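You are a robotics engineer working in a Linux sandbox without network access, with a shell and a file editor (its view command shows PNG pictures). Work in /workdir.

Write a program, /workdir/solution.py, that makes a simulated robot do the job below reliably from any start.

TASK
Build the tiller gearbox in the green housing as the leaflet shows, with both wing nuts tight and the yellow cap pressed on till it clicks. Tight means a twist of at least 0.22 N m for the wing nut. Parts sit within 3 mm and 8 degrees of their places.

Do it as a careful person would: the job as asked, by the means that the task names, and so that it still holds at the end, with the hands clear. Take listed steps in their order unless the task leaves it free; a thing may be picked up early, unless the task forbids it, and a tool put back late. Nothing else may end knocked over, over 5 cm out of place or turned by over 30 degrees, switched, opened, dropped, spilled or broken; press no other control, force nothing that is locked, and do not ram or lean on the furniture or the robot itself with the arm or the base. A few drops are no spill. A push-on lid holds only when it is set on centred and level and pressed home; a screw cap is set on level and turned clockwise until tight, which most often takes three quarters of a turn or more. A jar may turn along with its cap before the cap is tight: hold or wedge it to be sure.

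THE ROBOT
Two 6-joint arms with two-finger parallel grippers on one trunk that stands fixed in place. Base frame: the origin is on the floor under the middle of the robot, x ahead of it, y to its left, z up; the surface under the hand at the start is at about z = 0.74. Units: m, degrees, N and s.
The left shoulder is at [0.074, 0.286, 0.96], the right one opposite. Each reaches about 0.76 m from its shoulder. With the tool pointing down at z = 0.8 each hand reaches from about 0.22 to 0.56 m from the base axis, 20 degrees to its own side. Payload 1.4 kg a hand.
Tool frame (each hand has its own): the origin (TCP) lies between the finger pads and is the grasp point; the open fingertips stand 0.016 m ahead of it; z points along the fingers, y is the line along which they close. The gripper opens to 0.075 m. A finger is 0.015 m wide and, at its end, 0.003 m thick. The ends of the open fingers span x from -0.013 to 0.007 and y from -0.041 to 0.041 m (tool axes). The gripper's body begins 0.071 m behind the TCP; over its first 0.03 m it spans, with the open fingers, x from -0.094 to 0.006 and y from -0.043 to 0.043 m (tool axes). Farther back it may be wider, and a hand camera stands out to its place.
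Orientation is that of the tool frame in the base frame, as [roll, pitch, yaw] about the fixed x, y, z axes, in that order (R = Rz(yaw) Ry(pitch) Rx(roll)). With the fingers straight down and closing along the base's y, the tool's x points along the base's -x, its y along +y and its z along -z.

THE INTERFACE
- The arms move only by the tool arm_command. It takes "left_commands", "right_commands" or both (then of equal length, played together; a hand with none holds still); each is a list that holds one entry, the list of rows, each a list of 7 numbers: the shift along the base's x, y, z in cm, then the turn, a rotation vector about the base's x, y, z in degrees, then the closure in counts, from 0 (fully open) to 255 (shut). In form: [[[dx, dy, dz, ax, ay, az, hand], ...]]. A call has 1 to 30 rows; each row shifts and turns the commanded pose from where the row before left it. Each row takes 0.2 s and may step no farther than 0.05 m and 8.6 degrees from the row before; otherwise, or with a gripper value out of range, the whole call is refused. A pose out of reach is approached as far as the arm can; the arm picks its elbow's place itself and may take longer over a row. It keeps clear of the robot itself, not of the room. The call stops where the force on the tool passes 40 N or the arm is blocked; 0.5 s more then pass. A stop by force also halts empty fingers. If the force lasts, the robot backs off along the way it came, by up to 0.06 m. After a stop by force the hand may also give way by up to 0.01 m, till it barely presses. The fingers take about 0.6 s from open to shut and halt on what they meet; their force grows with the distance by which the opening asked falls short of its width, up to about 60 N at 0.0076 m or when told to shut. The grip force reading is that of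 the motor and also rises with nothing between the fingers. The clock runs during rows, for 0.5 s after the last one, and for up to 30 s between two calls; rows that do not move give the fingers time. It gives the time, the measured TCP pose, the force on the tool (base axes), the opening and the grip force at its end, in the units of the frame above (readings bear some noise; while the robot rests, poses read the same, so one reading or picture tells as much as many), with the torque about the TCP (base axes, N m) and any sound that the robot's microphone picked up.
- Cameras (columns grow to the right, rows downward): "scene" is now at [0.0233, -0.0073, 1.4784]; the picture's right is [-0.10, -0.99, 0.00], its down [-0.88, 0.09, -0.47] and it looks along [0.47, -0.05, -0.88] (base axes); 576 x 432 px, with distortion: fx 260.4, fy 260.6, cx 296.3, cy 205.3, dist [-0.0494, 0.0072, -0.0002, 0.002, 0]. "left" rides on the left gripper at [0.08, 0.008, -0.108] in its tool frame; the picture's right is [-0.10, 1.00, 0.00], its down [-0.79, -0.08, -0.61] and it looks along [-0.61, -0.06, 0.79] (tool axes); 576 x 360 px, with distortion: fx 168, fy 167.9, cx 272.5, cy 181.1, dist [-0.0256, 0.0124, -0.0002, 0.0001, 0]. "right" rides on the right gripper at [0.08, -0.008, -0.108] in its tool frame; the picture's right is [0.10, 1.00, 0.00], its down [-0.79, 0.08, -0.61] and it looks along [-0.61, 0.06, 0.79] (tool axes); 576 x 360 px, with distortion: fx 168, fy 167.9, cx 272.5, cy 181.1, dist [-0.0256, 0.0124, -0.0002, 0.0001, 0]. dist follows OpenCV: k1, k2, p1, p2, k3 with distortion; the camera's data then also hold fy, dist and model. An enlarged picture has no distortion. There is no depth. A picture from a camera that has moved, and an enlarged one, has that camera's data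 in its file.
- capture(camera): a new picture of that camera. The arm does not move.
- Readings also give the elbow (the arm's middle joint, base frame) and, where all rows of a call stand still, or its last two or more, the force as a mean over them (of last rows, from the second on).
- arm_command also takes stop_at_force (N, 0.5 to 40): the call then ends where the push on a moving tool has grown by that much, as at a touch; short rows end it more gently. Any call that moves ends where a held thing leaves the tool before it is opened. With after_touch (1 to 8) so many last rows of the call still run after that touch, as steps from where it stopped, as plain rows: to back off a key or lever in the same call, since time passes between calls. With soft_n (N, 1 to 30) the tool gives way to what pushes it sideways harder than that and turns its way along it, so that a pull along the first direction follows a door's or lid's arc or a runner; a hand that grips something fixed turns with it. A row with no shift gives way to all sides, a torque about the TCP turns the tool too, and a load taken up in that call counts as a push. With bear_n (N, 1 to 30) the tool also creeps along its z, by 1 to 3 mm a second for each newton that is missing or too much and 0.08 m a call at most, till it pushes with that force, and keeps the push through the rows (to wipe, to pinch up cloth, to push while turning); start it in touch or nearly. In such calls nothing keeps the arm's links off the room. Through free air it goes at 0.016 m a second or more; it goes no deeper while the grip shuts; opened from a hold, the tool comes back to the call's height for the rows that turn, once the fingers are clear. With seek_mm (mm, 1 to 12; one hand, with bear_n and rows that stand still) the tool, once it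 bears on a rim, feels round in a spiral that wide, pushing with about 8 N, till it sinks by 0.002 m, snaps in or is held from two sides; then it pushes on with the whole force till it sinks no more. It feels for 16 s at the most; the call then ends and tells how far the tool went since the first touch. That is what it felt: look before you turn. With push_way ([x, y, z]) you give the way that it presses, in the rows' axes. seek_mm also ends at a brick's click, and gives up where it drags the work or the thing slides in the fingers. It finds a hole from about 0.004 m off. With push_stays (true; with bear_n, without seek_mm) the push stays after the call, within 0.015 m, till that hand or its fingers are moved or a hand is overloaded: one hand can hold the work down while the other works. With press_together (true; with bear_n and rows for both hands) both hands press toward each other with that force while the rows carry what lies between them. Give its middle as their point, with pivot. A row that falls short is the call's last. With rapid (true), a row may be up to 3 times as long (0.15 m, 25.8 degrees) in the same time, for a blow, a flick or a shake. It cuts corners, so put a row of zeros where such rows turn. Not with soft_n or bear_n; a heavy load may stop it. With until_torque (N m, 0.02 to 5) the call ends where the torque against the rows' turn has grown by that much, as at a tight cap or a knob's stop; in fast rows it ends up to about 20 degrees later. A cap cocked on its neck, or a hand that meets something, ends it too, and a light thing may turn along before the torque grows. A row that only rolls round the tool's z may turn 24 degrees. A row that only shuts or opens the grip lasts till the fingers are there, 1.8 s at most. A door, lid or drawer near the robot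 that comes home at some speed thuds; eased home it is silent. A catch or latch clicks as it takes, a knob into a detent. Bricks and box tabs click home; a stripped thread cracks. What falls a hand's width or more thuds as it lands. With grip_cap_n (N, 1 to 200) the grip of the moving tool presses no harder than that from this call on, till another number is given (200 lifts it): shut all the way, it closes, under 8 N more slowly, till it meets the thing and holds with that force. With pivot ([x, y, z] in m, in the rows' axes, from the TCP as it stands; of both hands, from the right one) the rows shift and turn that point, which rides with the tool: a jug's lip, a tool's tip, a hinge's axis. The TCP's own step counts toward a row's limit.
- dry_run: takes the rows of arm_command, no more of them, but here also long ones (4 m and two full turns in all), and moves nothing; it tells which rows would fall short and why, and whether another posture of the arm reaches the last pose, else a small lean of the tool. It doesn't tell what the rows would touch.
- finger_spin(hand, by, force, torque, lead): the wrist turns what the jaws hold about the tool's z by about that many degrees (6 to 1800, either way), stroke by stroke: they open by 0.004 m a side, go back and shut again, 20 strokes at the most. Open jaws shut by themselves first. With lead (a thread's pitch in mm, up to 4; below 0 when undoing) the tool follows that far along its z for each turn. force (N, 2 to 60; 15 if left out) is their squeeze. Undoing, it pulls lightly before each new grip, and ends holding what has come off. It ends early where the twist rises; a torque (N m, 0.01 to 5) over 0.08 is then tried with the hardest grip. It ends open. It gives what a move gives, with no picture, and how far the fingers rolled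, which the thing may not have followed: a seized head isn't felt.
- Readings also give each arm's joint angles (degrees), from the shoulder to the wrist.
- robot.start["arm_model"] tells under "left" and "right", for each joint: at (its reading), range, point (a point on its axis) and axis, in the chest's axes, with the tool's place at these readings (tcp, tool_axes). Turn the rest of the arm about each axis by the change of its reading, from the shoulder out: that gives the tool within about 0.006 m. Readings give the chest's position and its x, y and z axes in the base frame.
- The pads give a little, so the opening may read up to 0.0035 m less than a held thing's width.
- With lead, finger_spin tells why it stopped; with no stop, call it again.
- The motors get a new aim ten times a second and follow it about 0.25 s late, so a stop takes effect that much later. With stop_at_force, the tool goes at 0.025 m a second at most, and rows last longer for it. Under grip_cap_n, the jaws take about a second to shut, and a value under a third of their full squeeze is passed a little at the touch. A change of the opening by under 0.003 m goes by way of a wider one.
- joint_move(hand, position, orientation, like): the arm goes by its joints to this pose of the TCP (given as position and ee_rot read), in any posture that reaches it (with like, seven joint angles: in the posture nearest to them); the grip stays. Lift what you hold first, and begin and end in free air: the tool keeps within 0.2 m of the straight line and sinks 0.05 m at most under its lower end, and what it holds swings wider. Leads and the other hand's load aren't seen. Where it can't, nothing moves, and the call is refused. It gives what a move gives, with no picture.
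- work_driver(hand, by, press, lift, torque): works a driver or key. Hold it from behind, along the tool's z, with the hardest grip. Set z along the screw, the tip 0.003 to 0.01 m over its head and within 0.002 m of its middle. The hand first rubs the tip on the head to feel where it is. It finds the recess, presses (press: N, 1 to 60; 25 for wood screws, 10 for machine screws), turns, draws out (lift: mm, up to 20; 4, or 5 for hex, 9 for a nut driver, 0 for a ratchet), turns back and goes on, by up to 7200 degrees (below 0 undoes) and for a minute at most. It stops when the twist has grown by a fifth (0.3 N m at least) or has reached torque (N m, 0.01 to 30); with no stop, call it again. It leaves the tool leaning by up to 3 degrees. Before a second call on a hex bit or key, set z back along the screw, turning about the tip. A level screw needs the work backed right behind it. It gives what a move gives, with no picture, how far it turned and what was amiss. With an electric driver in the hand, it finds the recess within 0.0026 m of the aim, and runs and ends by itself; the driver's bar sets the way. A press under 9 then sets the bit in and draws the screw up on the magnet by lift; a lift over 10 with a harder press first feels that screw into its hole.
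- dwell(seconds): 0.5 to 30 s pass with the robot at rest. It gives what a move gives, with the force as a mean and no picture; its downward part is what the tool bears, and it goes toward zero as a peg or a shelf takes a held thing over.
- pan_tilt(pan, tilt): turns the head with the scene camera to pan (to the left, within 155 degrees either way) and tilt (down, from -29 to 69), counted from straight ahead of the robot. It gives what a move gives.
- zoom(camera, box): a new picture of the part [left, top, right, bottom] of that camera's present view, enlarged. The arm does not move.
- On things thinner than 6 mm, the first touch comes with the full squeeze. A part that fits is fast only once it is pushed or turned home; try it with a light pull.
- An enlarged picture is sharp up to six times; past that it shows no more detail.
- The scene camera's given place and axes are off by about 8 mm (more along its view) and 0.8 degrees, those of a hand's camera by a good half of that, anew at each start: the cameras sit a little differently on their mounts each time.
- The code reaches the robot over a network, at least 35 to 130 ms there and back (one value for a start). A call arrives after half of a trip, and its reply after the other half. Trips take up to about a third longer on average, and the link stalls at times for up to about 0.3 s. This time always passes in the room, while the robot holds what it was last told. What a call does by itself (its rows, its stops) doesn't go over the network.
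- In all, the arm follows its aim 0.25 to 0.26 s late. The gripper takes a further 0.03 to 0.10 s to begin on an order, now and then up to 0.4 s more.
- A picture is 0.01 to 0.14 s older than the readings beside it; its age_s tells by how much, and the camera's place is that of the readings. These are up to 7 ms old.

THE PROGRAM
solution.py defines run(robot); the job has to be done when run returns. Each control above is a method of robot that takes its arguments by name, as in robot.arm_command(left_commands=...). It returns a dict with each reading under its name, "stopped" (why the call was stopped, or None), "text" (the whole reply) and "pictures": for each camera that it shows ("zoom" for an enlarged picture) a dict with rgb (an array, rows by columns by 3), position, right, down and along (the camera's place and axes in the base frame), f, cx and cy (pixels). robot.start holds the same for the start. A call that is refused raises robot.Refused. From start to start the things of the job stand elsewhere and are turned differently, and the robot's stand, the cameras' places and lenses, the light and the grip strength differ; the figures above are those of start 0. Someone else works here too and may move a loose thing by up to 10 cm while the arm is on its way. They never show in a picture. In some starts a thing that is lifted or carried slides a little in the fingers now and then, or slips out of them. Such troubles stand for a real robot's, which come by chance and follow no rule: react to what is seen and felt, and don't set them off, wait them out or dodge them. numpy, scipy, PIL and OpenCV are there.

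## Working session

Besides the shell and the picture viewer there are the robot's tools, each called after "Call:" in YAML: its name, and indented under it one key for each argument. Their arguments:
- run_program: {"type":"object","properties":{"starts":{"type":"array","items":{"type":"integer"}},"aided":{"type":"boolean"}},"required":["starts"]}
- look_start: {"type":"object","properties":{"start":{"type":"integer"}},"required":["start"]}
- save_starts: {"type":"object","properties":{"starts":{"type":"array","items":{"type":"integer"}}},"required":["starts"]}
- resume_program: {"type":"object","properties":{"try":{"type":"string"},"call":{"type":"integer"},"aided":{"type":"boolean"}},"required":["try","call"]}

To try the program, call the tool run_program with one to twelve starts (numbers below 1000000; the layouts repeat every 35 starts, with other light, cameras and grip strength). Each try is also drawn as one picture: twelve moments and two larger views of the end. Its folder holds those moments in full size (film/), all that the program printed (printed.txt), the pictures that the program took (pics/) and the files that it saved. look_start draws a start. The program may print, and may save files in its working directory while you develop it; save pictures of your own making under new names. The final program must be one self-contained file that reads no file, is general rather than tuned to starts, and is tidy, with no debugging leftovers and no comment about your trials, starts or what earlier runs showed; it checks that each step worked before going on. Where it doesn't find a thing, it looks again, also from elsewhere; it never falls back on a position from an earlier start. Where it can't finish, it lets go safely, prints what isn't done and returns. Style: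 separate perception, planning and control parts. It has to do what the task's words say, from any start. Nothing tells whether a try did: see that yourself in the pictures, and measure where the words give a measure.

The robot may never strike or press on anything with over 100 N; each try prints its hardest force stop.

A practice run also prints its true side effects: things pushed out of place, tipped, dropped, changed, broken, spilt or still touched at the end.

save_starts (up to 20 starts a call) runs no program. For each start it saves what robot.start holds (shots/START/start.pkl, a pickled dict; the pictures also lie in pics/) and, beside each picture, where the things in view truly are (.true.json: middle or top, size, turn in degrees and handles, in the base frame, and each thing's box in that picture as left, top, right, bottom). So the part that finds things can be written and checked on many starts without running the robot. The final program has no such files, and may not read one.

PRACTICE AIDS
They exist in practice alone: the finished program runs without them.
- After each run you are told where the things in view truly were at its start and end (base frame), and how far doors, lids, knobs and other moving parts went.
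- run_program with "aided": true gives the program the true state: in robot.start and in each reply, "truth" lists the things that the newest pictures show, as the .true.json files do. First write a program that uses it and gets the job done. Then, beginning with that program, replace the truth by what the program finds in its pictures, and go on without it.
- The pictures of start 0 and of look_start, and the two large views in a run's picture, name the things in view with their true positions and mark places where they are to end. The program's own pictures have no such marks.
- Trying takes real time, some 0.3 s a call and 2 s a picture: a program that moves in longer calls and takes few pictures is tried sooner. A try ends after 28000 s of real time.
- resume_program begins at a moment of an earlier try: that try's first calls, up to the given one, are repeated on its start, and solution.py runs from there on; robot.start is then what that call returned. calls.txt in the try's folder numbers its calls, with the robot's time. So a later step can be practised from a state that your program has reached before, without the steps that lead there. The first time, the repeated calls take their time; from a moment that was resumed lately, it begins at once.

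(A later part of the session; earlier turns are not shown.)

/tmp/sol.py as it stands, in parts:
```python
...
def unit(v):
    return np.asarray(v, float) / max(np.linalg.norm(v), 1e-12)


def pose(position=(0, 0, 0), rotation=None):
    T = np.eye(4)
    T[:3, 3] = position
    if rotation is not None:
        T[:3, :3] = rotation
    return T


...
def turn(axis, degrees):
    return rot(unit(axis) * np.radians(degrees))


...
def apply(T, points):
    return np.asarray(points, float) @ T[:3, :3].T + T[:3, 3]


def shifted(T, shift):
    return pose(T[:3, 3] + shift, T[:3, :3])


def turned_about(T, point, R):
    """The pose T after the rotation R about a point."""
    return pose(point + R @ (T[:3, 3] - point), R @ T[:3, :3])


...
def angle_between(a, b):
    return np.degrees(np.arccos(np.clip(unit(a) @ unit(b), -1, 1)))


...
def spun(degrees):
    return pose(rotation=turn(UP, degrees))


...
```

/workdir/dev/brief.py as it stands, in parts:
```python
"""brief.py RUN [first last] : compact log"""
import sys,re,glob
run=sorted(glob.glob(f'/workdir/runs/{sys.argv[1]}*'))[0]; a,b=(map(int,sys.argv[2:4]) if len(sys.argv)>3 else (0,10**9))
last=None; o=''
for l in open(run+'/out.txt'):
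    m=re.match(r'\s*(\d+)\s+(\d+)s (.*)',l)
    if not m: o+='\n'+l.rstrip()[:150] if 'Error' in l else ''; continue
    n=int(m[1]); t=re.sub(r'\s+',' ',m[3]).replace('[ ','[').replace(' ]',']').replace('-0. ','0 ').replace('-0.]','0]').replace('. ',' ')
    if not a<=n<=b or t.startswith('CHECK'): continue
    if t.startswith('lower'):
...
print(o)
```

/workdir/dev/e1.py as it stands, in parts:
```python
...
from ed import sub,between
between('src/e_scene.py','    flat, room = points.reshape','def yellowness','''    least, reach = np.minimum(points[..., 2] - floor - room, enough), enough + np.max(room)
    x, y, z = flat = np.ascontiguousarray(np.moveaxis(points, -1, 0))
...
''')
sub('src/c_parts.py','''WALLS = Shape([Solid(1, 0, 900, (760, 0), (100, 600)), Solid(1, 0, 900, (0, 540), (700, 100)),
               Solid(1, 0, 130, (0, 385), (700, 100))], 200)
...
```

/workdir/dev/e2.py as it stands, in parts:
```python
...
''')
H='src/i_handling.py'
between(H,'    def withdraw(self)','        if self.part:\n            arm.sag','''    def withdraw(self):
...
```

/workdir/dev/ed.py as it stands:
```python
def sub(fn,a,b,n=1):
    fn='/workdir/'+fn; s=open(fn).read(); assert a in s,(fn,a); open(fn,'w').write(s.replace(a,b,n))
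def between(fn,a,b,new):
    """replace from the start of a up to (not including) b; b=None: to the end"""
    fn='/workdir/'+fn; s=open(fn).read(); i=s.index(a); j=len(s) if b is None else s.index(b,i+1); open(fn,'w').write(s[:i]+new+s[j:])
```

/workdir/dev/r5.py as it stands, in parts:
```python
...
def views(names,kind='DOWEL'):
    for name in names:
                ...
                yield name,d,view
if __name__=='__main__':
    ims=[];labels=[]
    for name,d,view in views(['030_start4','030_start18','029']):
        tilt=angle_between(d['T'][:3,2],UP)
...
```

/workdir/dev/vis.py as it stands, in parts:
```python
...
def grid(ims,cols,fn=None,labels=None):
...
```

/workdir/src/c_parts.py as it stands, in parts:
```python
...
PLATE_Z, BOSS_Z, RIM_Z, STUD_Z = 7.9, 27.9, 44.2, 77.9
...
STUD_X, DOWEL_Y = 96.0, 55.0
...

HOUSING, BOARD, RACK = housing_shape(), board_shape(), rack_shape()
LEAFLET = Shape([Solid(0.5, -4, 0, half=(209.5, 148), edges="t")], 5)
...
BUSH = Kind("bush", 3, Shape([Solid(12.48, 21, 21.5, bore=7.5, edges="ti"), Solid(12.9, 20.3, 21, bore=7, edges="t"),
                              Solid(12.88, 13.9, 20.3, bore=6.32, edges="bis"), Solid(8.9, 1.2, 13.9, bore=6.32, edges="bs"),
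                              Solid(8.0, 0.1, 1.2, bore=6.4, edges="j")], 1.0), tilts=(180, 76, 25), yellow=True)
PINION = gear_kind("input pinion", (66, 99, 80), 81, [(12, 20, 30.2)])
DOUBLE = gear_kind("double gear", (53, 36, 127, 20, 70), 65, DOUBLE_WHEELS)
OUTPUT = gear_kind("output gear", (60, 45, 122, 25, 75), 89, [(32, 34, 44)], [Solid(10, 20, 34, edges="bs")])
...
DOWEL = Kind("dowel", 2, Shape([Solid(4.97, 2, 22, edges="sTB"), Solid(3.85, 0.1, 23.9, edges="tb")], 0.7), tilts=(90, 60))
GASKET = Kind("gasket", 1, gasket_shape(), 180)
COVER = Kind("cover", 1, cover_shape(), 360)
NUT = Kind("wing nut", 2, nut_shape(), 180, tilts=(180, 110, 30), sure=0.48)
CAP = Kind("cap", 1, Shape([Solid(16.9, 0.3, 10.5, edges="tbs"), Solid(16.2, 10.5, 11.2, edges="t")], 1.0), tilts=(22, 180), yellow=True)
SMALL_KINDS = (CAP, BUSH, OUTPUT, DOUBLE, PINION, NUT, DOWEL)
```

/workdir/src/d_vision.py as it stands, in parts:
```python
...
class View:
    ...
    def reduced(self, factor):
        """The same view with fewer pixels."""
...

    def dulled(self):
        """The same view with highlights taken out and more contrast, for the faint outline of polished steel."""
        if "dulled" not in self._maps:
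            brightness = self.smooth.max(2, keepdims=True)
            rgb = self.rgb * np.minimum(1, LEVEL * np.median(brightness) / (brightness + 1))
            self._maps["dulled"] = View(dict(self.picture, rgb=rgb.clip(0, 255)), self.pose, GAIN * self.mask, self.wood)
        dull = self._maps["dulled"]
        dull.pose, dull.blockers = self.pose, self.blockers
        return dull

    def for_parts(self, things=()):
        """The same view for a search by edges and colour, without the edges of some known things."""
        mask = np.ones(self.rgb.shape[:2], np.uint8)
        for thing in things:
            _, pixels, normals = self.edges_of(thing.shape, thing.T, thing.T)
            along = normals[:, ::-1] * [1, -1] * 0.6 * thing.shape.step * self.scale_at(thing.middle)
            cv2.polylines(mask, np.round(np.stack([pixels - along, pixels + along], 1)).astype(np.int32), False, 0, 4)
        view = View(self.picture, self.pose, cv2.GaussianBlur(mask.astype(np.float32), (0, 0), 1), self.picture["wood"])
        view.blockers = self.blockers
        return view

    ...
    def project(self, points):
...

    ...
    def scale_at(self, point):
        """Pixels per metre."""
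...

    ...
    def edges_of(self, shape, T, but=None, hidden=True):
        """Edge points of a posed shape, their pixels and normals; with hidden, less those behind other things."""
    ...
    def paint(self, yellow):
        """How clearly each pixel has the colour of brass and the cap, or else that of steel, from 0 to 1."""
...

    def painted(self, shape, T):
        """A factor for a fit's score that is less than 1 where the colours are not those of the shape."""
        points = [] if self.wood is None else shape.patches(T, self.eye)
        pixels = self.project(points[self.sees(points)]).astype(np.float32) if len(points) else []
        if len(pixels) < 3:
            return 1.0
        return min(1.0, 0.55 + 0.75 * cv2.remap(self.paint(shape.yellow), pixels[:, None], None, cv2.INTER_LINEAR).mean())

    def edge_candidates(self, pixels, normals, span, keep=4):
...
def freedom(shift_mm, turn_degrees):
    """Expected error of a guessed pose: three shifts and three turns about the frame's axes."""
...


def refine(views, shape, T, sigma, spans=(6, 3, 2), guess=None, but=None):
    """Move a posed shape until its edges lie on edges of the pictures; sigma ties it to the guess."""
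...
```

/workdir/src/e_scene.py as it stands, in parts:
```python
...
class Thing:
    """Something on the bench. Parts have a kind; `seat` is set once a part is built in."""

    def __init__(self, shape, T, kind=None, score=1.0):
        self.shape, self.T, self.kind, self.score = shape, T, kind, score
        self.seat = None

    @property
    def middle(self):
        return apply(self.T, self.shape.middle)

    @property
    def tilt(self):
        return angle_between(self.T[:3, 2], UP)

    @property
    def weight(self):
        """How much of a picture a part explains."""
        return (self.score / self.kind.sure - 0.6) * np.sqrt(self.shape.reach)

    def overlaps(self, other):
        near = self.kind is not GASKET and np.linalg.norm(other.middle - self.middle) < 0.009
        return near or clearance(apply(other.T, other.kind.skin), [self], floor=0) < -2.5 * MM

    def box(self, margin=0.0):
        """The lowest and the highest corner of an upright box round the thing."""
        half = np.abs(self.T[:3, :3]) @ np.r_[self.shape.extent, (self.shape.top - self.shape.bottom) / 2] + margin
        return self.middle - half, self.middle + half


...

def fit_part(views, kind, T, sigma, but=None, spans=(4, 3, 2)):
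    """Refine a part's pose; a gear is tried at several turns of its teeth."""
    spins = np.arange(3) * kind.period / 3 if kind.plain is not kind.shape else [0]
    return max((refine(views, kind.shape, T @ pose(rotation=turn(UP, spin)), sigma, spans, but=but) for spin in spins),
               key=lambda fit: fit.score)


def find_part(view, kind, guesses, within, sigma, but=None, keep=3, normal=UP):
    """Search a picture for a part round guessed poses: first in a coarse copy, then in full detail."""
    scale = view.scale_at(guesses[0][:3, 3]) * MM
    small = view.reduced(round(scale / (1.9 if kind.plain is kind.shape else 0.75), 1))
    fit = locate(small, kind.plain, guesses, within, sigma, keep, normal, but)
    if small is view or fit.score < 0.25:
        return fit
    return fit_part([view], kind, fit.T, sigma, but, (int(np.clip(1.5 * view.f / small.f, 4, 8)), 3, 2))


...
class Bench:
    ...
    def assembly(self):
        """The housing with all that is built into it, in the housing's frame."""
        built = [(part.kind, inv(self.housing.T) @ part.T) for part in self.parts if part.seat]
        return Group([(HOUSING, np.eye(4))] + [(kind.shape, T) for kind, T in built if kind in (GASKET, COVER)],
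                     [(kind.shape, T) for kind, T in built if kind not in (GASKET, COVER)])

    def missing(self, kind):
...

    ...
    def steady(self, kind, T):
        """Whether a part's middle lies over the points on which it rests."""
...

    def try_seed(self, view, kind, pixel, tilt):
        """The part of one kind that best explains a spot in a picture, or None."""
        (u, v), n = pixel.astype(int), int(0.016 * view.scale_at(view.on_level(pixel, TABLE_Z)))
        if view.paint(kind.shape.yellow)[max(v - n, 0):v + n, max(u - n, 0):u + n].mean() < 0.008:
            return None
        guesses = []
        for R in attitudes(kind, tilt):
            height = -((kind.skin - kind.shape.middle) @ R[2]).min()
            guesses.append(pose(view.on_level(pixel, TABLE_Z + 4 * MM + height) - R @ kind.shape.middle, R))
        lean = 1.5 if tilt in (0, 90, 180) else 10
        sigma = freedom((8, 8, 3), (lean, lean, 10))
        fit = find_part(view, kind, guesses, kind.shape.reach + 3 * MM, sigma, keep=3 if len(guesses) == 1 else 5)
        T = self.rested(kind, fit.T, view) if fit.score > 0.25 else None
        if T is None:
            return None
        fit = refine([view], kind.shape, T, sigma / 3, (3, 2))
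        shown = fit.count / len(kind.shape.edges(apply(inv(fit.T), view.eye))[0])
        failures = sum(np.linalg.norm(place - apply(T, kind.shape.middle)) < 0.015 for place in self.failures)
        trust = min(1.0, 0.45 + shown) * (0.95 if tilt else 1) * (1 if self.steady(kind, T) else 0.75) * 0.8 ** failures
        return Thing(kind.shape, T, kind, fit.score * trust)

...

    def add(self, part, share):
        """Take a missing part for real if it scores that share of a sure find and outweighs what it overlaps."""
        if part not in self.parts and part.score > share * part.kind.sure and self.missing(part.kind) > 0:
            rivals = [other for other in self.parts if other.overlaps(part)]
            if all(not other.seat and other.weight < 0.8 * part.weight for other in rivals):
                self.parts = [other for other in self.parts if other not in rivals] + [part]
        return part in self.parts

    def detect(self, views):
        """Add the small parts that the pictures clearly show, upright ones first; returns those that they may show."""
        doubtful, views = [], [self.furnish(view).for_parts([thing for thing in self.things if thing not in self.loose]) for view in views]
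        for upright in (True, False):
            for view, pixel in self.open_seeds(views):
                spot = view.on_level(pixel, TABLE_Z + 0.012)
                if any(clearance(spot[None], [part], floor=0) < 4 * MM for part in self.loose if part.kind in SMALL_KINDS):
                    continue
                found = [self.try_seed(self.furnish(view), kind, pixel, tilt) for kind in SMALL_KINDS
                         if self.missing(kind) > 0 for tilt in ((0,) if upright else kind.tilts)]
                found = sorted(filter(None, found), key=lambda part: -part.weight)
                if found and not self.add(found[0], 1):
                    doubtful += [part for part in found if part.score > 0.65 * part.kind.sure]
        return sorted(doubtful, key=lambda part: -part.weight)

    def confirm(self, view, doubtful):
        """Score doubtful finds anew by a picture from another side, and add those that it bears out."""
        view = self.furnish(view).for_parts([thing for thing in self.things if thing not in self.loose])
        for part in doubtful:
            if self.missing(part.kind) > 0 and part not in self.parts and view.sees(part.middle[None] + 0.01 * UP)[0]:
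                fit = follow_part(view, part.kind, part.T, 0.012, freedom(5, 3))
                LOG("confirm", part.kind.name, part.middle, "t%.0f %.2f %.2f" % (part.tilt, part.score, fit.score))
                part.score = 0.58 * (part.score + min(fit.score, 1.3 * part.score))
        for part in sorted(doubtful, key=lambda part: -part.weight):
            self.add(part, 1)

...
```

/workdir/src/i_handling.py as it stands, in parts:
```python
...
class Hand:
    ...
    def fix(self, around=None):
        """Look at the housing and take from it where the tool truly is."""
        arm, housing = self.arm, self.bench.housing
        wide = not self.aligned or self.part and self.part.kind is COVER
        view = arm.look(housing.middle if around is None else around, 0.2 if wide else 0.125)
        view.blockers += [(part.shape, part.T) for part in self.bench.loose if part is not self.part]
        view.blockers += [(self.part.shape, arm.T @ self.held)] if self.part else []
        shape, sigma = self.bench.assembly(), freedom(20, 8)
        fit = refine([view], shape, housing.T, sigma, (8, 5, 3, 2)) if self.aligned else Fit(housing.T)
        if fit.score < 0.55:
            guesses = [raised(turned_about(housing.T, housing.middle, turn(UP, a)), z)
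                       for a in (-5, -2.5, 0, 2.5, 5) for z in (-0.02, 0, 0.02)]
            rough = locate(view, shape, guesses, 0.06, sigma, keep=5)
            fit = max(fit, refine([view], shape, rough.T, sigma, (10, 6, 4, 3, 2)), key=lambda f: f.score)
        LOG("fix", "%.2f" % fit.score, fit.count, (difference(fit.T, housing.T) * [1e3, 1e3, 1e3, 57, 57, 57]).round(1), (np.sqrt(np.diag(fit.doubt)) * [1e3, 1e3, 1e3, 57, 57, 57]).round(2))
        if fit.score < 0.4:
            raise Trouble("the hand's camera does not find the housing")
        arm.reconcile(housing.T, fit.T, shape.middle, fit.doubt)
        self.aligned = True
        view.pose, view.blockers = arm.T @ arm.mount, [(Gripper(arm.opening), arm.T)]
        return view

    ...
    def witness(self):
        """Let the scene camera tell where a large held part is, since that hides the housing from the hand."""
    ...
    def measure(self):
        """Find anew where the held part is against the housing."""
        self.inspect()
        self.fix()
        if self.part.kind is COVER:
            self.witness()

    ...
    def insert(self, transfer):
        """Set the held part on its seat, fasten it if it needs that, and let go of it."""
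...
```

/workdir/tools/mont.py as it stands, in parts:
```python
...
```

View /workdir/view/a.png

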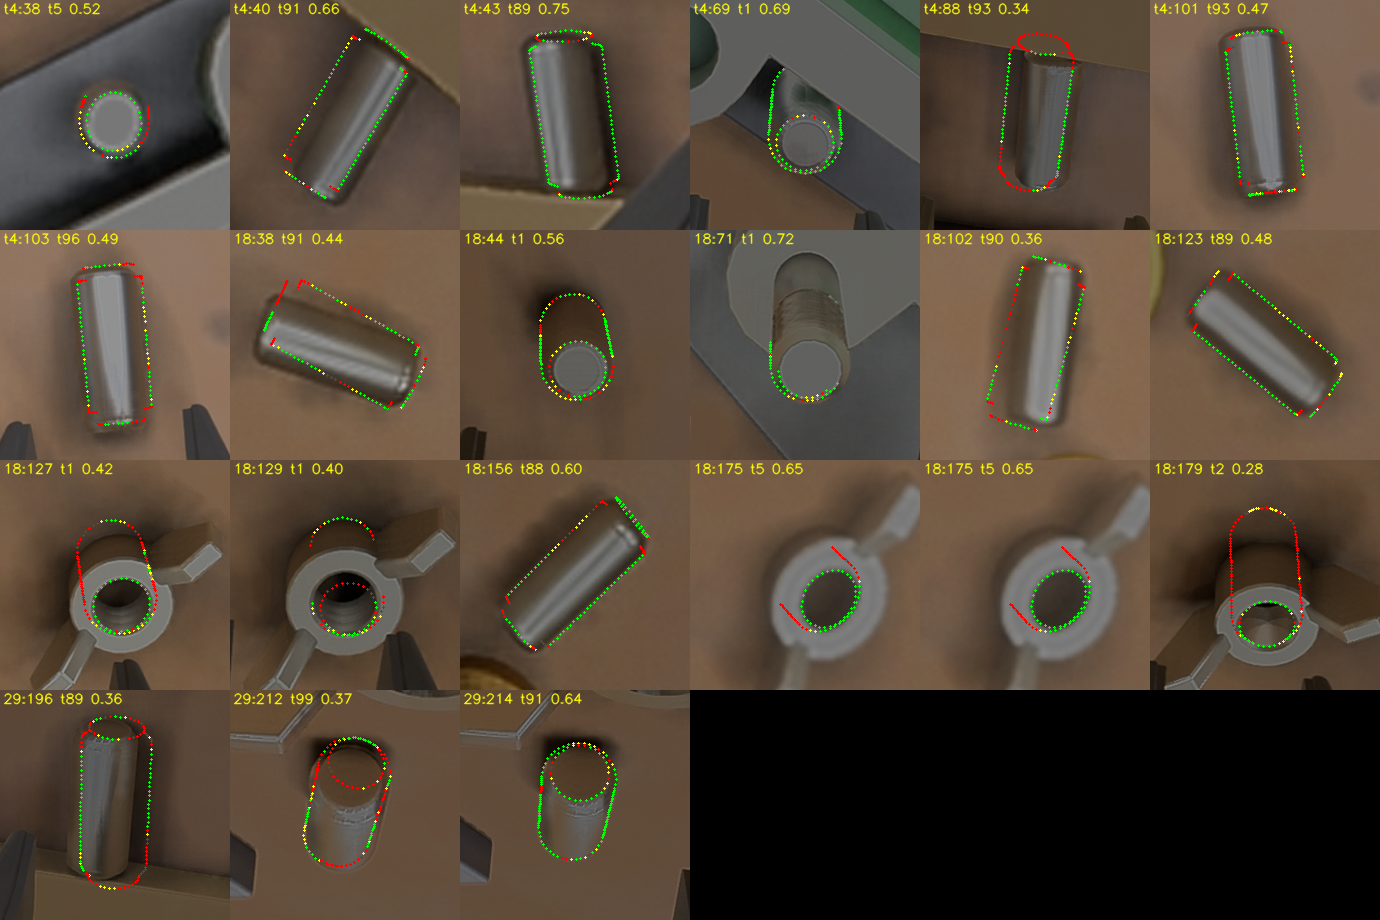

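```bash
cd /workdir; cat > dev/r6.py <<'E'
from r5 import *
import r5
def gleam(view,T):
    axis=T[:3,2]; mid=apply(T,DOWEL.shape.middle); across=unit(np.cross(axis,mid-view.eye))
    d,s=np.arange(-8,8.1,0.5),np.arange(-18,18.1,1)
    px=view.project(mid+MM*(d[:,None,None]*across+s[None,:,None]*axis)).astype(np.float32)
    b=cv2.remap(view.smooth[...,2],px,None,cv2.INTER_LINEAR,borderMode=cv2.BORDER_REPLICATE)
    core=b[np.abs(d)<=3.5].max(0)
    stripe=np.percentile(core[np.abs(s)<=7],20); sides=max(np.median(b[d<-6]),np.median(b[d>6])); ends=max(core[:3].min(),core[-3:].min())
    return stripe/sides,stripe/ends
if __name__=='__main__':
  ims=[];labels=[]; V=[(n,d,v) for n,d,v in views(['030_start4','030_start18','029']) if d['who']!='inspect' and d['score']>0.25 and not(n=='029' and d['who']=='confirm') and 80<angle_between(d['guess'][:3,2],UP)]
  print([f"{n[-2:]}:{d['n']} {angle_between(d['guess'][:3,2],UP):.0f}" for n,d,v in V])
  print([np.round(gleam(v,d['T']),1).tolist() for n,d,v in V])
  for level,gain in ((9,1),(9,1.6),(1.0,1.6),(0.85,2)):
    r5.LEVEL,r5.GAIN=level,gain; out=[]; t0=time.time()
    for name,d,view in V:
        view._maps={}; v=view.reduced(round(view.scale_at(d['T'][:3,3])*MM/3,1)).dulled()
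        T=d['T']; mid=apply(T,DOWEL.shape.middle); side=unit(np.cross(T[:3,2],UP))
        f=max((refine([v],DOWEL.shape,shifted(turned_about(T,mid,turn(UP,a)),MM*(x*side+y*T[:3,2])),freedom(4,(2,2,8)),(4,3,2,2)) for a in (-10,0,10) for x in (-2.5,0,2.5) for y in (-1.5,1.5)),key=lambda f:f.score); out.append(f.score)
        if (level,gain) in ((9,1),(0.85,2)):
            c=view.project(apply(f.T,DOWEL.shape.middle)); s=view.scale_at(f.T[:3,3])*MM; k=6.5/s
            M=np.array([[k,0,115-k*c[0]],[0,k,115-k*c[1]]]); im=cv2.warpAffine(view.rgb,M,(230,230),flags=cv2.INTER_CUBIC)
            _,px,n=view.edges_of(DOWEL.shape,f.T)
            for p in px:
                q=M@np.r_[p,1]; cv2.circle(im,(int(q[0]),int(q[1])),1,(0,255,0),-1)
            ims.append(im); labels.append(f"{name[-2:]}:{d['n']} t{angle_between(f.T[:3,2],UP):.0f} {f.score:.2f}")
    print(level,gain,np.round(out,2),(time.time()-t0)/len(V))
  grid(ims,6,'/workdir/view/a.png',labels)
E
rm -f view/*; python3 dev/r6.py
```

```text
['t4:40 90', 't4:43 90', 't4:88 90', 't4:101 90', 't4:103 92', '18:38 90', '18:102 90', '18:123 90', '18:156 90', '29:196 90', '29:212 90', '29:214 89']
[[4.0, 2.299999952316284], [3.299999952316284, 2.0], [4.099999904632568, 2.700000047683716], [3.200000047683716, 2.799999952316284], [3.0, 2.5999999046325684], [2.9000000953674316, 2.799999952316284], [2.799999952316284, 2.700000047683716], [3.0, 2.700000047683716], [3.5, 3.0999999046325684], [2.200000047683716, 1.2000000476837158], [1.600000023841858, 1.2000000476837158], [1.0, 0.800000011920929]]
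9 1 [0.62 0.68 0.45 0.39 0.43 0.55 0.38 0.44 0.54 0.49 0.66 0.67] 0.6046470403671265
9 1.6 [0.66 0.71 0.5  0.42 0.48 0.56 0.42 0.48 0.59 0.53 0.71 0.71] 0.714336613814036
1.0 1.6 [0.67 0.76 0.51 0.48 0.48 0.62 0.46 0.48 0.6  0.57 0.56 0.57] 0.7047607103983561
0.85 2 [0.69 0.78 0.53 0.53 0.5  0.59 0.55 0.5  0.61 0.62 0.62 0.57] 0.7012029488881429
```

View /workdir/view/a.png

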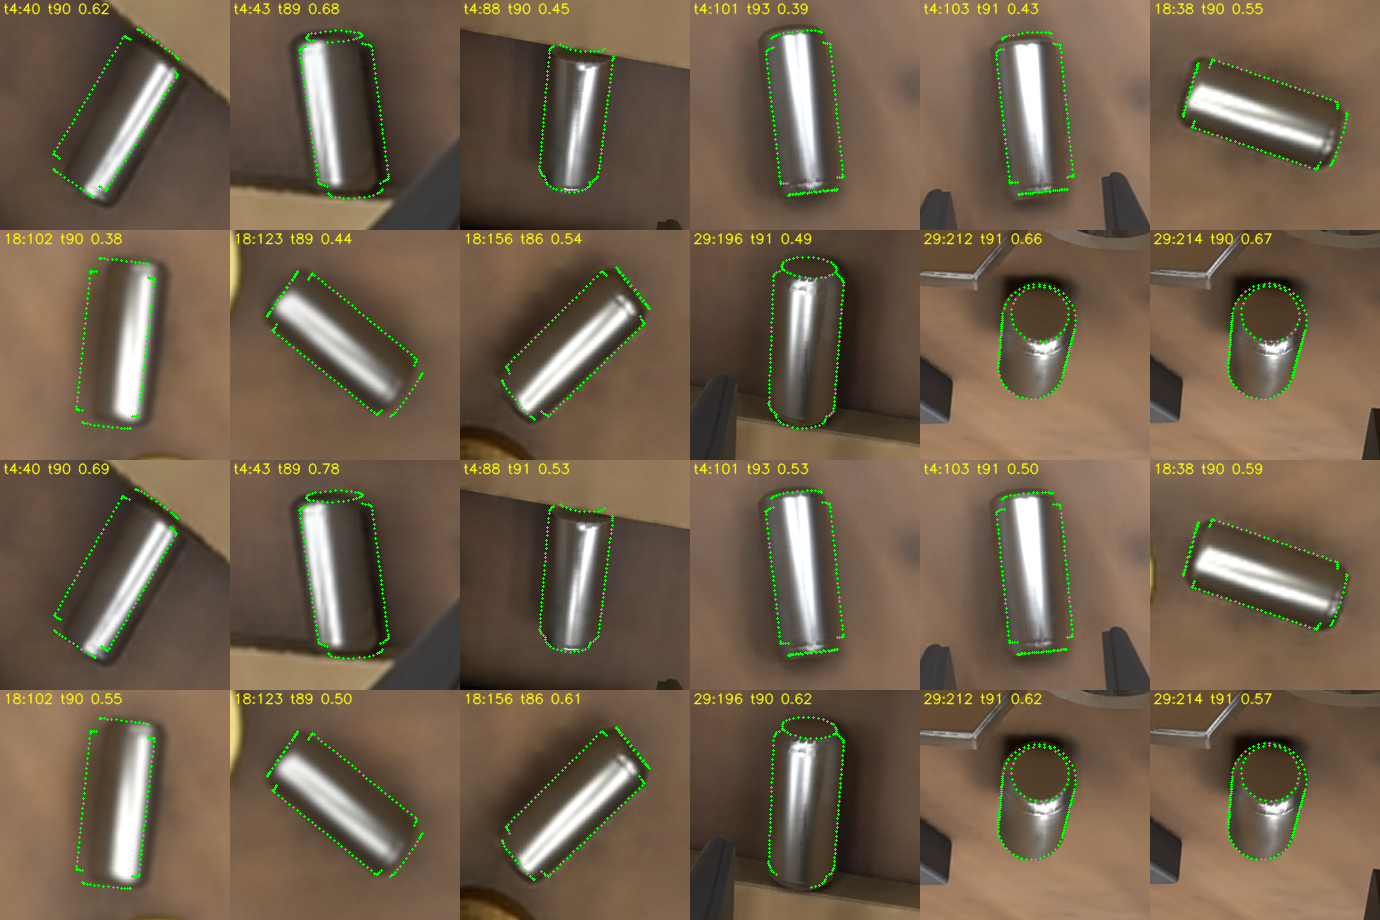

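```bash
cd /workdir; python3 - <<'E'
import sys; sys.path.insert(0,'dev')
from ed import *
between('src/d_vision.py','    def dulled(self):','    def for_parts(self','')
sub('src/d_vision.py','''        return min(1.0, 0.55 + 0.75 * cv2.remap(self.paint(shape.yellow), pixels[:, None], None, cv2.INTER_LINEAR).mean())
''','''        factor = min(1.0, 0.55 + 0.75 * cv2.remap(self.paint(shape.yellow), pixels[:, None], None, cv2.INTER_LINEAR).mean())
        return factor * self.gleam(T) if shape is DOWEL.shape else factor

    def gleam(self, T):
        """A factor above 1 for a dowel that shows the bright stripe which it has where it lies on its side."""
        axis, middle = T[:3, 2], apply(T, DOWEL.shape.middle)
        across, along = np.arange(-8, 8.1, 0.5), np.arange(-18, 19)
        grid = middle + MM * (across[:, None, None] * unit(np.cross(axis, middle - self.eye)) + along[:, None] * axis)
        blue = cv2.remap(self.smooth[..., 2], self.project(grid).astype(np.float32), None, cv2.INTER_LINEAR, None, cv2.BORDER_REPLICATE)
        stripe = blue[np.abs(across) < 4].max(0)
        around = max(np.median(blue[:4]), np.median(blue[-4:]), stripe[:3].min(), stripe[-3:].min(), 1)
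        return 1 + 0.4 * np.clip(np.percentile(stripe[np.abs(along) < 8], 20) / around - 1.2, 0, 1)
''')
sub('src/d_vision.py','''is less than 1 where the colours are not those of the shape''','''tells whether the colours are those of the shape''')
between('src/e_scene.py','def fit_part(','def find_part','''def fit_part(views, kind, T, sigma, but=None, spans=(4, 3, 2)):
    """Refine a part's pose. A gear is tried at several turns of its teeth, a dowel also beside its misleading gleam."""
    starts = [T]
    if kind is DOWEL:
        middle = apply(T, kind.shape.middle)
        side = unit(np.cross(T[:3, 2], middle - views[0].eye))
        starts += [shifted(turned_about(T, middle, turn(UP, a)), d * MM * side) for a in (-8, 8) for d in (-2.5, 0, 2.5)]
    elif kind.plain is not kind.shape:
        starts += [T @ spun(k * kind.period / 3) for k in (1, 2)]
    return max((refine(views, kind.shape, start, sigma, spans, but=but) for start in starts), key=lambda fit: fit.score)


''')
sub('src/e_scene.py','    if small is view or fit.score < 0.25:','    if fit.score < 0.25 or small is view and kind is not DOWEL:')
sub('src/e_scene.py','''    """Something on the bench. Parts have a kind; `seat` is set once a part is built in."""

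    def __init__(self, shape, T, kind=None, score=1.0):
        self.shape, self.T, self.kind, self.score = shape, T, kind, score
''','''    """Something on the bench. Parts have a kind, and the eye from which they were found; `seat` is set once they are built in."""

    def __init__(self, shape, T, kind=None, score=1.0, eye=None):
        self.shape, self.T, self.kind, self.score, self.eye = shape, T, kind, score, eye
''')
sub('src/e_scene.py','return Thing(kind.shape, T, kind, fit.score * trust)','return Thing(kind.shape, T, kind, fit.score * trust, view.eye)')
sub('src/e_scene.py','(1 if self.steady(kind, T) else 0.75)','(1 if self.steady(kind, T) else 0.7)')
between('src/e_scene.py','    def add(self','            rivals =','''    def mistaken(self, part):
        """Whether what looks like a dowel lines up with a stud, a bolt, or the bore or shaft of another part."""
        if part.kind is not DOWEL:
            return False
        decoys = [apply(self.housing.T, DECOYS)]
        decoys += [apply(other.T, np.linspace(0, other.shape.top, 15)[:, None] * UP) for other in self.parts if other.kind in SMALL_KINDS]
        rays = [unit(point - part.eye) for point in apply(part.T, [(0, 0, 0.012), (0, 0, 0.024)])]
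        return min(np.linalg.norm(np.cross(np.vstack(decoys) - part.eye, ray), axis=1).min() for ray in rays) < 6.5 * MM

    def add(self, part, share):
        """Take a missing part for real if it scores that share of a sure find and outweighs what it overlaps."""
        if part not in self.parts and part.score > share * part.kind.sure and self.missing(part.kind) > 0 and not self.mistaken(part):
''')
sub('src/e_scene.py','''                    doubtful += [part for part in found if part.score > 0.65 * part.kind.sure]
        return sorted(doubtful, key=lambda part: -part.weight)''','''                    doubtful += [part for part in found if part.score > 0.65 * part.kind.sure]
        return sorted((part for part in doubtful if not self.mistaken(part)), key=lambda part: -part.weight)''')
sub('src/c_parts.py','HOUSING, BOARD, RACK = ','''# Round steel things on the housing that look like a dowel's end: the studs and the bolts.
DECOYS = np.array([(s * x, y, z) for s in (1, -1) for x, y, z in
                   ((STUD_X, 0, STUD_Z), (STUD_X, 0, STUD_Z - 10), (111, 59, 12), (111, -59, 12))]) * MM
HOUSING, BOARD, RACK = ''')
sub('src/e_scene.py','''                part.score = 0.58 * (part.score + min(fit.score, 1.3 * part.score))''','''                part.score = 0.6 * (part.score + min(fit.score, 1.3 * part.score))''')
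E
(nice python3 dev/t4.py 007_start4 026_start18 026_start39 007_start6 007_start3 026_start17 007_start2 > /tmp/a.txt 2>&1 &) ; rm -f view/*; ls runs/030_start4/dbg | tail -12; python3 tools/mont.py view/a.png 2 1.15 runs/030_start4/my/0136_left.png runs/030_start4/my/0137_left.png runs/030_start4/my/0148_left.png runs/030_start4/my/0149_left.png
```

```text
0122.jpg
0124.jpg
0125.jpg
0127.jpg
0131.jpg
0133.jpg
0134.jpg
0136.jpg
0137.jpg
0148.jpg
0149.jpg
0161.jpg
```

View /workdir/view/a.png

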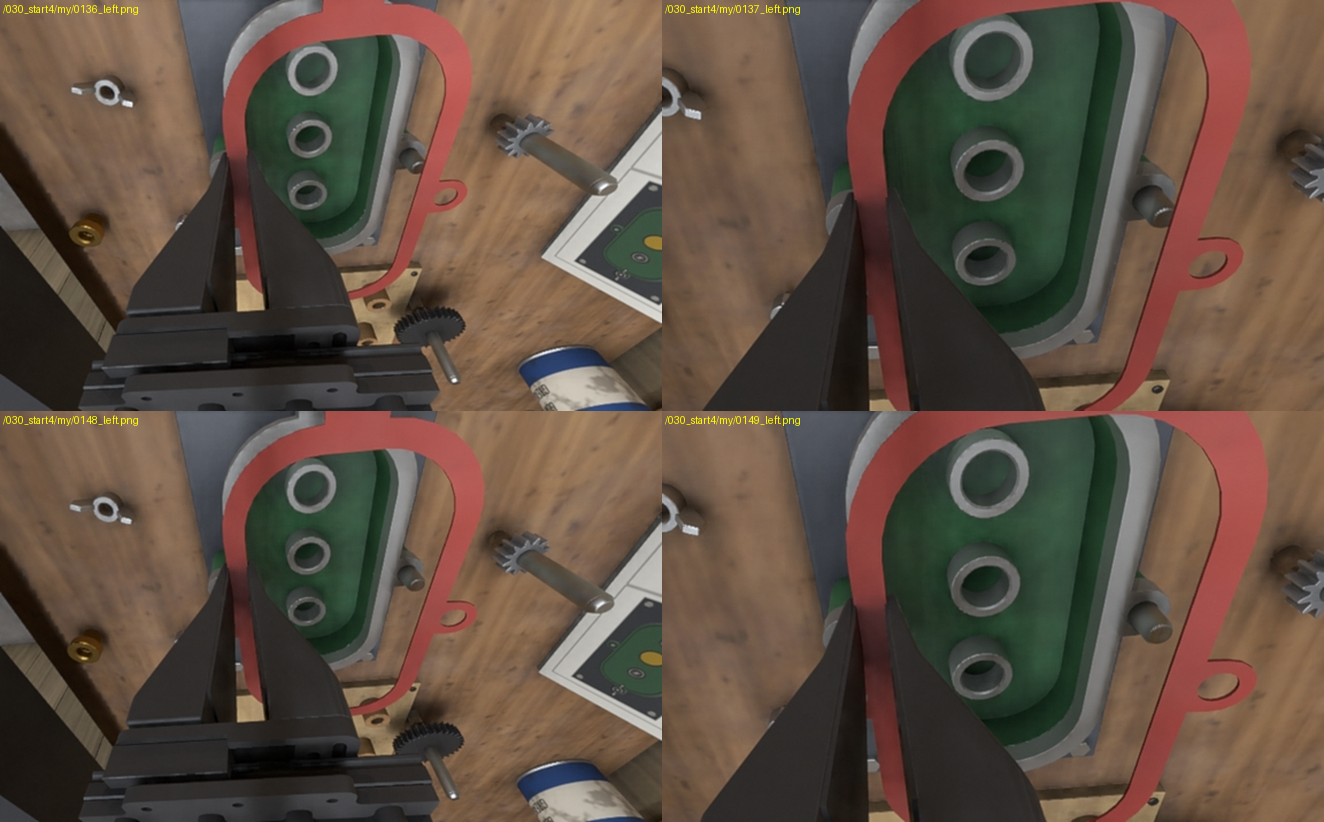

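```bash
cd /workdir; python3 - <<'E'
import sys; sys.path.insert(0,'dev')
from ed import *
sub('src/i_handling.py','self.part and self.part.kind is COVER','self.part and self.part.kind in LARGE_KINDS')
sub('src/i_handling.py','        if self.part.kind is COVER:\n            self.witness()','        if self.part.kind in LARGE_KINDS:\n            self.witness()')
sub('src/c_parts.py','SMALL_KINDS = (CAP, BUSH, OUTPUT, DOUBLE, PINION, NUT, DOWEL)','SMALL_KINDS, LARGE_KINDS = (CAP, BUSH, OUTPUT, DOUBLE, PINION, NUT, DOWEL), (GASKET, COVER)')
E
sed -i 's/in (GASKET, COVER)/in LARGE_KINDS/g' src/*.py; grep -n "LARGE_KINDS" src/*.py | cut -c1-150
echo '{"skip":[0,1,2,3,4,5,9,10,11,12],"troubles":4,"minutes":25}' > dev/opt.json
```

```text
src/c_parts.py:142:SMALL_KINDS, LARGE_KINDS = (CAP, BUSH, OUTPUT, DOUBLE, PINION, NUT, DOWEL), (GASKET, COVER)
src/e_scene.py:153:        return Group([(HOUSING, np.eye(4))] + [(kind.shape, T) for kind, T in built if kind in LARGE_KINDS],
src/e_scene.py:154:                     [(kind.shape, T) for kind, T in built if kind not in LARGE_KINDS])
src/e_scene.py:335:        for kind in LARGE_KINDS:
src/g_planner.py:195:        if kind in LARGE_KINDS or not goals:
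src/i_handling.py:25:        wide = not self.aligned or self.part and self.part.kind in LARGE_KINDS
src/i_handling.py:212:        if self.part.kind in LARGE_KINDS:
```

Call:
run_program:
  starts: [18,2,1]

```text
start 18: the program ran to its end; ended at 371 s after 144 calls; force stops 0; side effects: none; picture: runs/031_start18/film.png
truly, at the start (base frame, m): flanged bush middle [0.25, -0.151, 0.751], turned 90.0 degrees; flanged bush middle [0.303, -0.054, 0.751], turned 17.0 degrees; flanged bush middle [0.451, -0.453, 0.76], turned -141.0 degrees; input pinion middle [0.659, -0.458, 0.78], turned -92.0 degrees; double gear middle [0.561, -0.127, 0.772], turned -179.0 degrees; output gear middle [0.406, -0.368, 0.793], turned -15.0 degrees; dowel pin middle [0.501, -0.57, 0.752], turned 110.0 degrees; dowel pin middle [0.29, -0.082, 0.745], turned -41.0 degrees; red housing gasket middle [0.3, 0.18, 0.758], turned -90.0 degrees; gear cover middle [0.458, 0.157, 0.761], turned 84.0 degrees; wing nut middle [0.25, -0.004, 0.749], turned 172.0 degrees; wing nut middle [0.228, -0.332, 0.749], turned 3.0 degrees; yellow blanking cap middle [0.341, -0.218, 0.751], turned -46.0 degrees
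truly, at the end (base frame, m): flanged bush middle [0.25, -0.151, 0.751], turned 90.0 degrees; flanged bush middle [0.303, -0.054, 0.751], turned 17.0 degrees; flanged bush middle [0.451, -0.453, 0.76], turned -141.0 degrees; input pinion middle [0.659, -0.458, 0.78], turned -92.0 degrees; double gear middle [0.561, -0.127, 0.772], turned -179.0 degrees; output gear middle [0.406, -0.368, 0.793], turned -15.0 degrees; dowel pin middle [0.475, -0.12, 0.786], turned -3.0 degrees; dowel pin middle [0.365, -0.12, 0.786], turned -177.0 degrees; red housing gasket middle [0.42, -0.12, 0.785], turned -90.0 degrees; gear cover middle [0.458, 0.157, 0.761], turned 84.0 degrees; wing nut middle [0.25, -0.004, 0.749], turned 172.0 degrees; wing nut middle [0.228, -0.332, 0.749], turned 3.0 degrees; yellow blanking cap middle [0.341, -0.218, 0.751], turned -46.0 degrees
The gearbox is built.

start 2: the program ran to its end; ended at 264 s after 130 calls; force stops 0; side effects: none; picture: runs/031_start2/film.png
truly, at the start (base frame, m): flanged bush middle [0.308, -0.131, 0.751], turned 79.0 degrees; flanged bush middle [0.521, -0.263, 0.76], turned 128.0 degrees; flanged bush middle [0.431, -0.216, 0.76], turned 136.0 degrees; input pinion middle [0.459, -0.272, 0.789], turned 132.0 degrees; double gear middle [0.391, -0.438, 0.772], turned -142.0 degrees; output gear middle [0.507, -0.1, 0.775], turned 167.0 degrees; dowel pin middle [0.376, -0.103, 0.76], turned -29.0 degrees; red housing gasket middle [0.3, 0.28, 0.758], turned -90.0 degrees; gear cover middle [0.615, 0.347, 0.761], turned 72.0 degrees; wing nut middle [0.294, 0.043, 0.749], turned 161.0 degrees; wing nut middle [0.294, -0.026, 0.749], turned 129.0 degrees; yellow blanking cap middle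 [0.581, -0.178, 0.745], turned 58.0 degrees
truly, at the end (base frame, m): flanged bush middle [0.308, -0.131, 0.751], turned 79.0 degrees; flanged bush middle [0.521, -0.263, 0.76], turned 128.0 degrees; flanged bush middle [0.431, -0.216, 0.76], turned 136.0 degrees; input pinion middle [0.459, -0.272, 0.789], turned 132.0 degrees; double gear middle [0.391, -0.438, 0.772], turned -142.0 degrees; output gear middle [0.507, -0.1, 0.775], turned 167.0 degrees; dowel pin middle [0.475, -0.02, 0.786], turned -158.0 degrees; dowel pin middle [0.365, -0.02, 0.786], turned -128.0 degrees; red housing gasket middle [0.42, -0.02, 0.785], turned -90.0 degrees; gear cover middle [0.615, 0.347, 0.761], turned 72.0 degrees; wing nut middle [0.294, 0.043, 0.749], turned 161.0 degrees; wing nut middle [0.294, -0.026, 0.749], turned 129.0 degrees; yellow blanking cap middle [0.581, -0.178, 0.745], turned 58.0 degrees
The gearbox is built.

start 1: the program ran to its end; ended at 342 s after 157 calls; force stops 0; side effects: none; picture: runs/031_start1/film.png
truly, at the start (base frame, m): flanged bush middle [0.552, -0.137, 0.76], turned -148.0 degrees; flanged bush middle [0.345, 0.089, 0.751], turned -139.0 degrees; flanged bush middle [0.604, 0.125, 0.751], turned 69.0 degrees; input pinion middle [0.284, -0.159, 0.78], turned -104.0 degrees; double gear middle [0.464, -0.061, 0.772], turned -137.0 degrees; output gear middle [0.442, -0.187, 0.793], turned 119.0 degrees; dowel pin middle [0.347, -0.2, 0.761], turned 57.0 degrees; dowel pin middle [0.451, -0.387, 0.752], turned 59.0 degrees; red housing gasket middle [0.35, 0.38, 0.758], turned -90.0 degrees; gear cover middle [0.572, 0.417, 0.761], turned 99.0 degrees; wing nut middle [0.358, -0.027, 0.749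], turned 12.0 degrees; wing nut middle [0.619, -0.103, 0.749], turned 95.0 degrees; yellow blanking cap middle [0.365, -0.346, 0.746], turned 68.0 degrees
truly, at the end (base frame, m): flanged bush middle [0.552, -0.137, 0.76], turned -148.0 degrees; flanged bush middle [0.345, 0.089, 0.751], turned -139.0 degrees; flanged bush middle [0.604, 0.125, 0.751], turned 69.0 degrees; input pinion middle [0.284, -0.159, 0.78], turned -104.0 degrees; double gear middle [0.464, -0.061, 0.772], turned -137.0 degrees; output gear middle [0.442, -0.187, 0.793], turned 119.0 degrees; dowel pin middle [0.525, 0.08, 0.786], turned 177.0 degrees; dowel pin middle [0.415, 0.08, 0.786], turned -97.0 degrees; red housing gasket middle [0.47, 0.08, 0.785], turned 90.0 degrees; gear cover middle [0.572, 0.417, 0.761], turned 99.0 degrees; wing nut middle [0.358, -0.027, 0.749], turned 12.0 degrees; wing nut middle [0.619, -0.103, 0.749], turned 95.0 degrees; yellow blanking cap middle [0.365, -0.346, 0.746], turned 68.0 degrees
At the far dowel: a pose is out of reach.
The gearbox is built.
```

```bash
cd /workdir; cat /tmp/a.txt | cut -c1-300; for s in 18 2 1; do echo == $s; python3 dev/brief.py 031_start$s/ 2>/dev/null | grep -v "^[0-9]* stock\|farther" | cut -c1-260 | sed -E 's/ \[0\.[0-9]+ 0\.[0-9]+ [0-9.]+ [0-9.]+ [0-9.]+ [0-9.]+ ?\]//' ; done
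```

```text
007_start4 3s 32s spots 10 dow57(tilt 70/90) cap64(tilt 25/29) MISSED dowel [0.429, -0.047, 0.76] 0 | doubtful []
026_start18 3s 37s spots 14 bus65(tilt 180/180) dow70(tilt 91/90) cap61(tilt 22/19) | doubtful []
026_start39 3s 53s spots 19 MISSED bush [0.186, -0.138, 0.751] 0 MISSED dowel [0.317, -0.218, 0.745] 90 cap67(tilt 26/29) MISSED dowel [0.429, -0.047, 0.76] 0 | doubtful ['dow49 [0.25 0.14] t90', 'dow48 [ 0.32 -0.22] t89', 'bus45 [ 0.19 -0.14] t0', 'bus43 [ 0.19 -0.14] t7', 'dow43 [0.2  0.22] t53', 
007_start6 2s 52s spots 19 dow68(dz -9) | doubtful []
007_start3 5s 49s spots 25  | doubtful []
026_start17 3s 39s spots 15 bus70(tilt 180/180) | doubtful []
007_start2 3s 109s spots 21 bus72(tilt 180/180) MISSED output gear [0.507, -0.1, 0.775] 60 | doubtful ['out46 [ 0.51 -0.11] t59', 'out44 [ 0.51 -0.11] t58', 'out35 [ 0.51 -0.11] t58', 'out35 [ 0.51 -0.11] t58']
== 18
== 2
== 1
```

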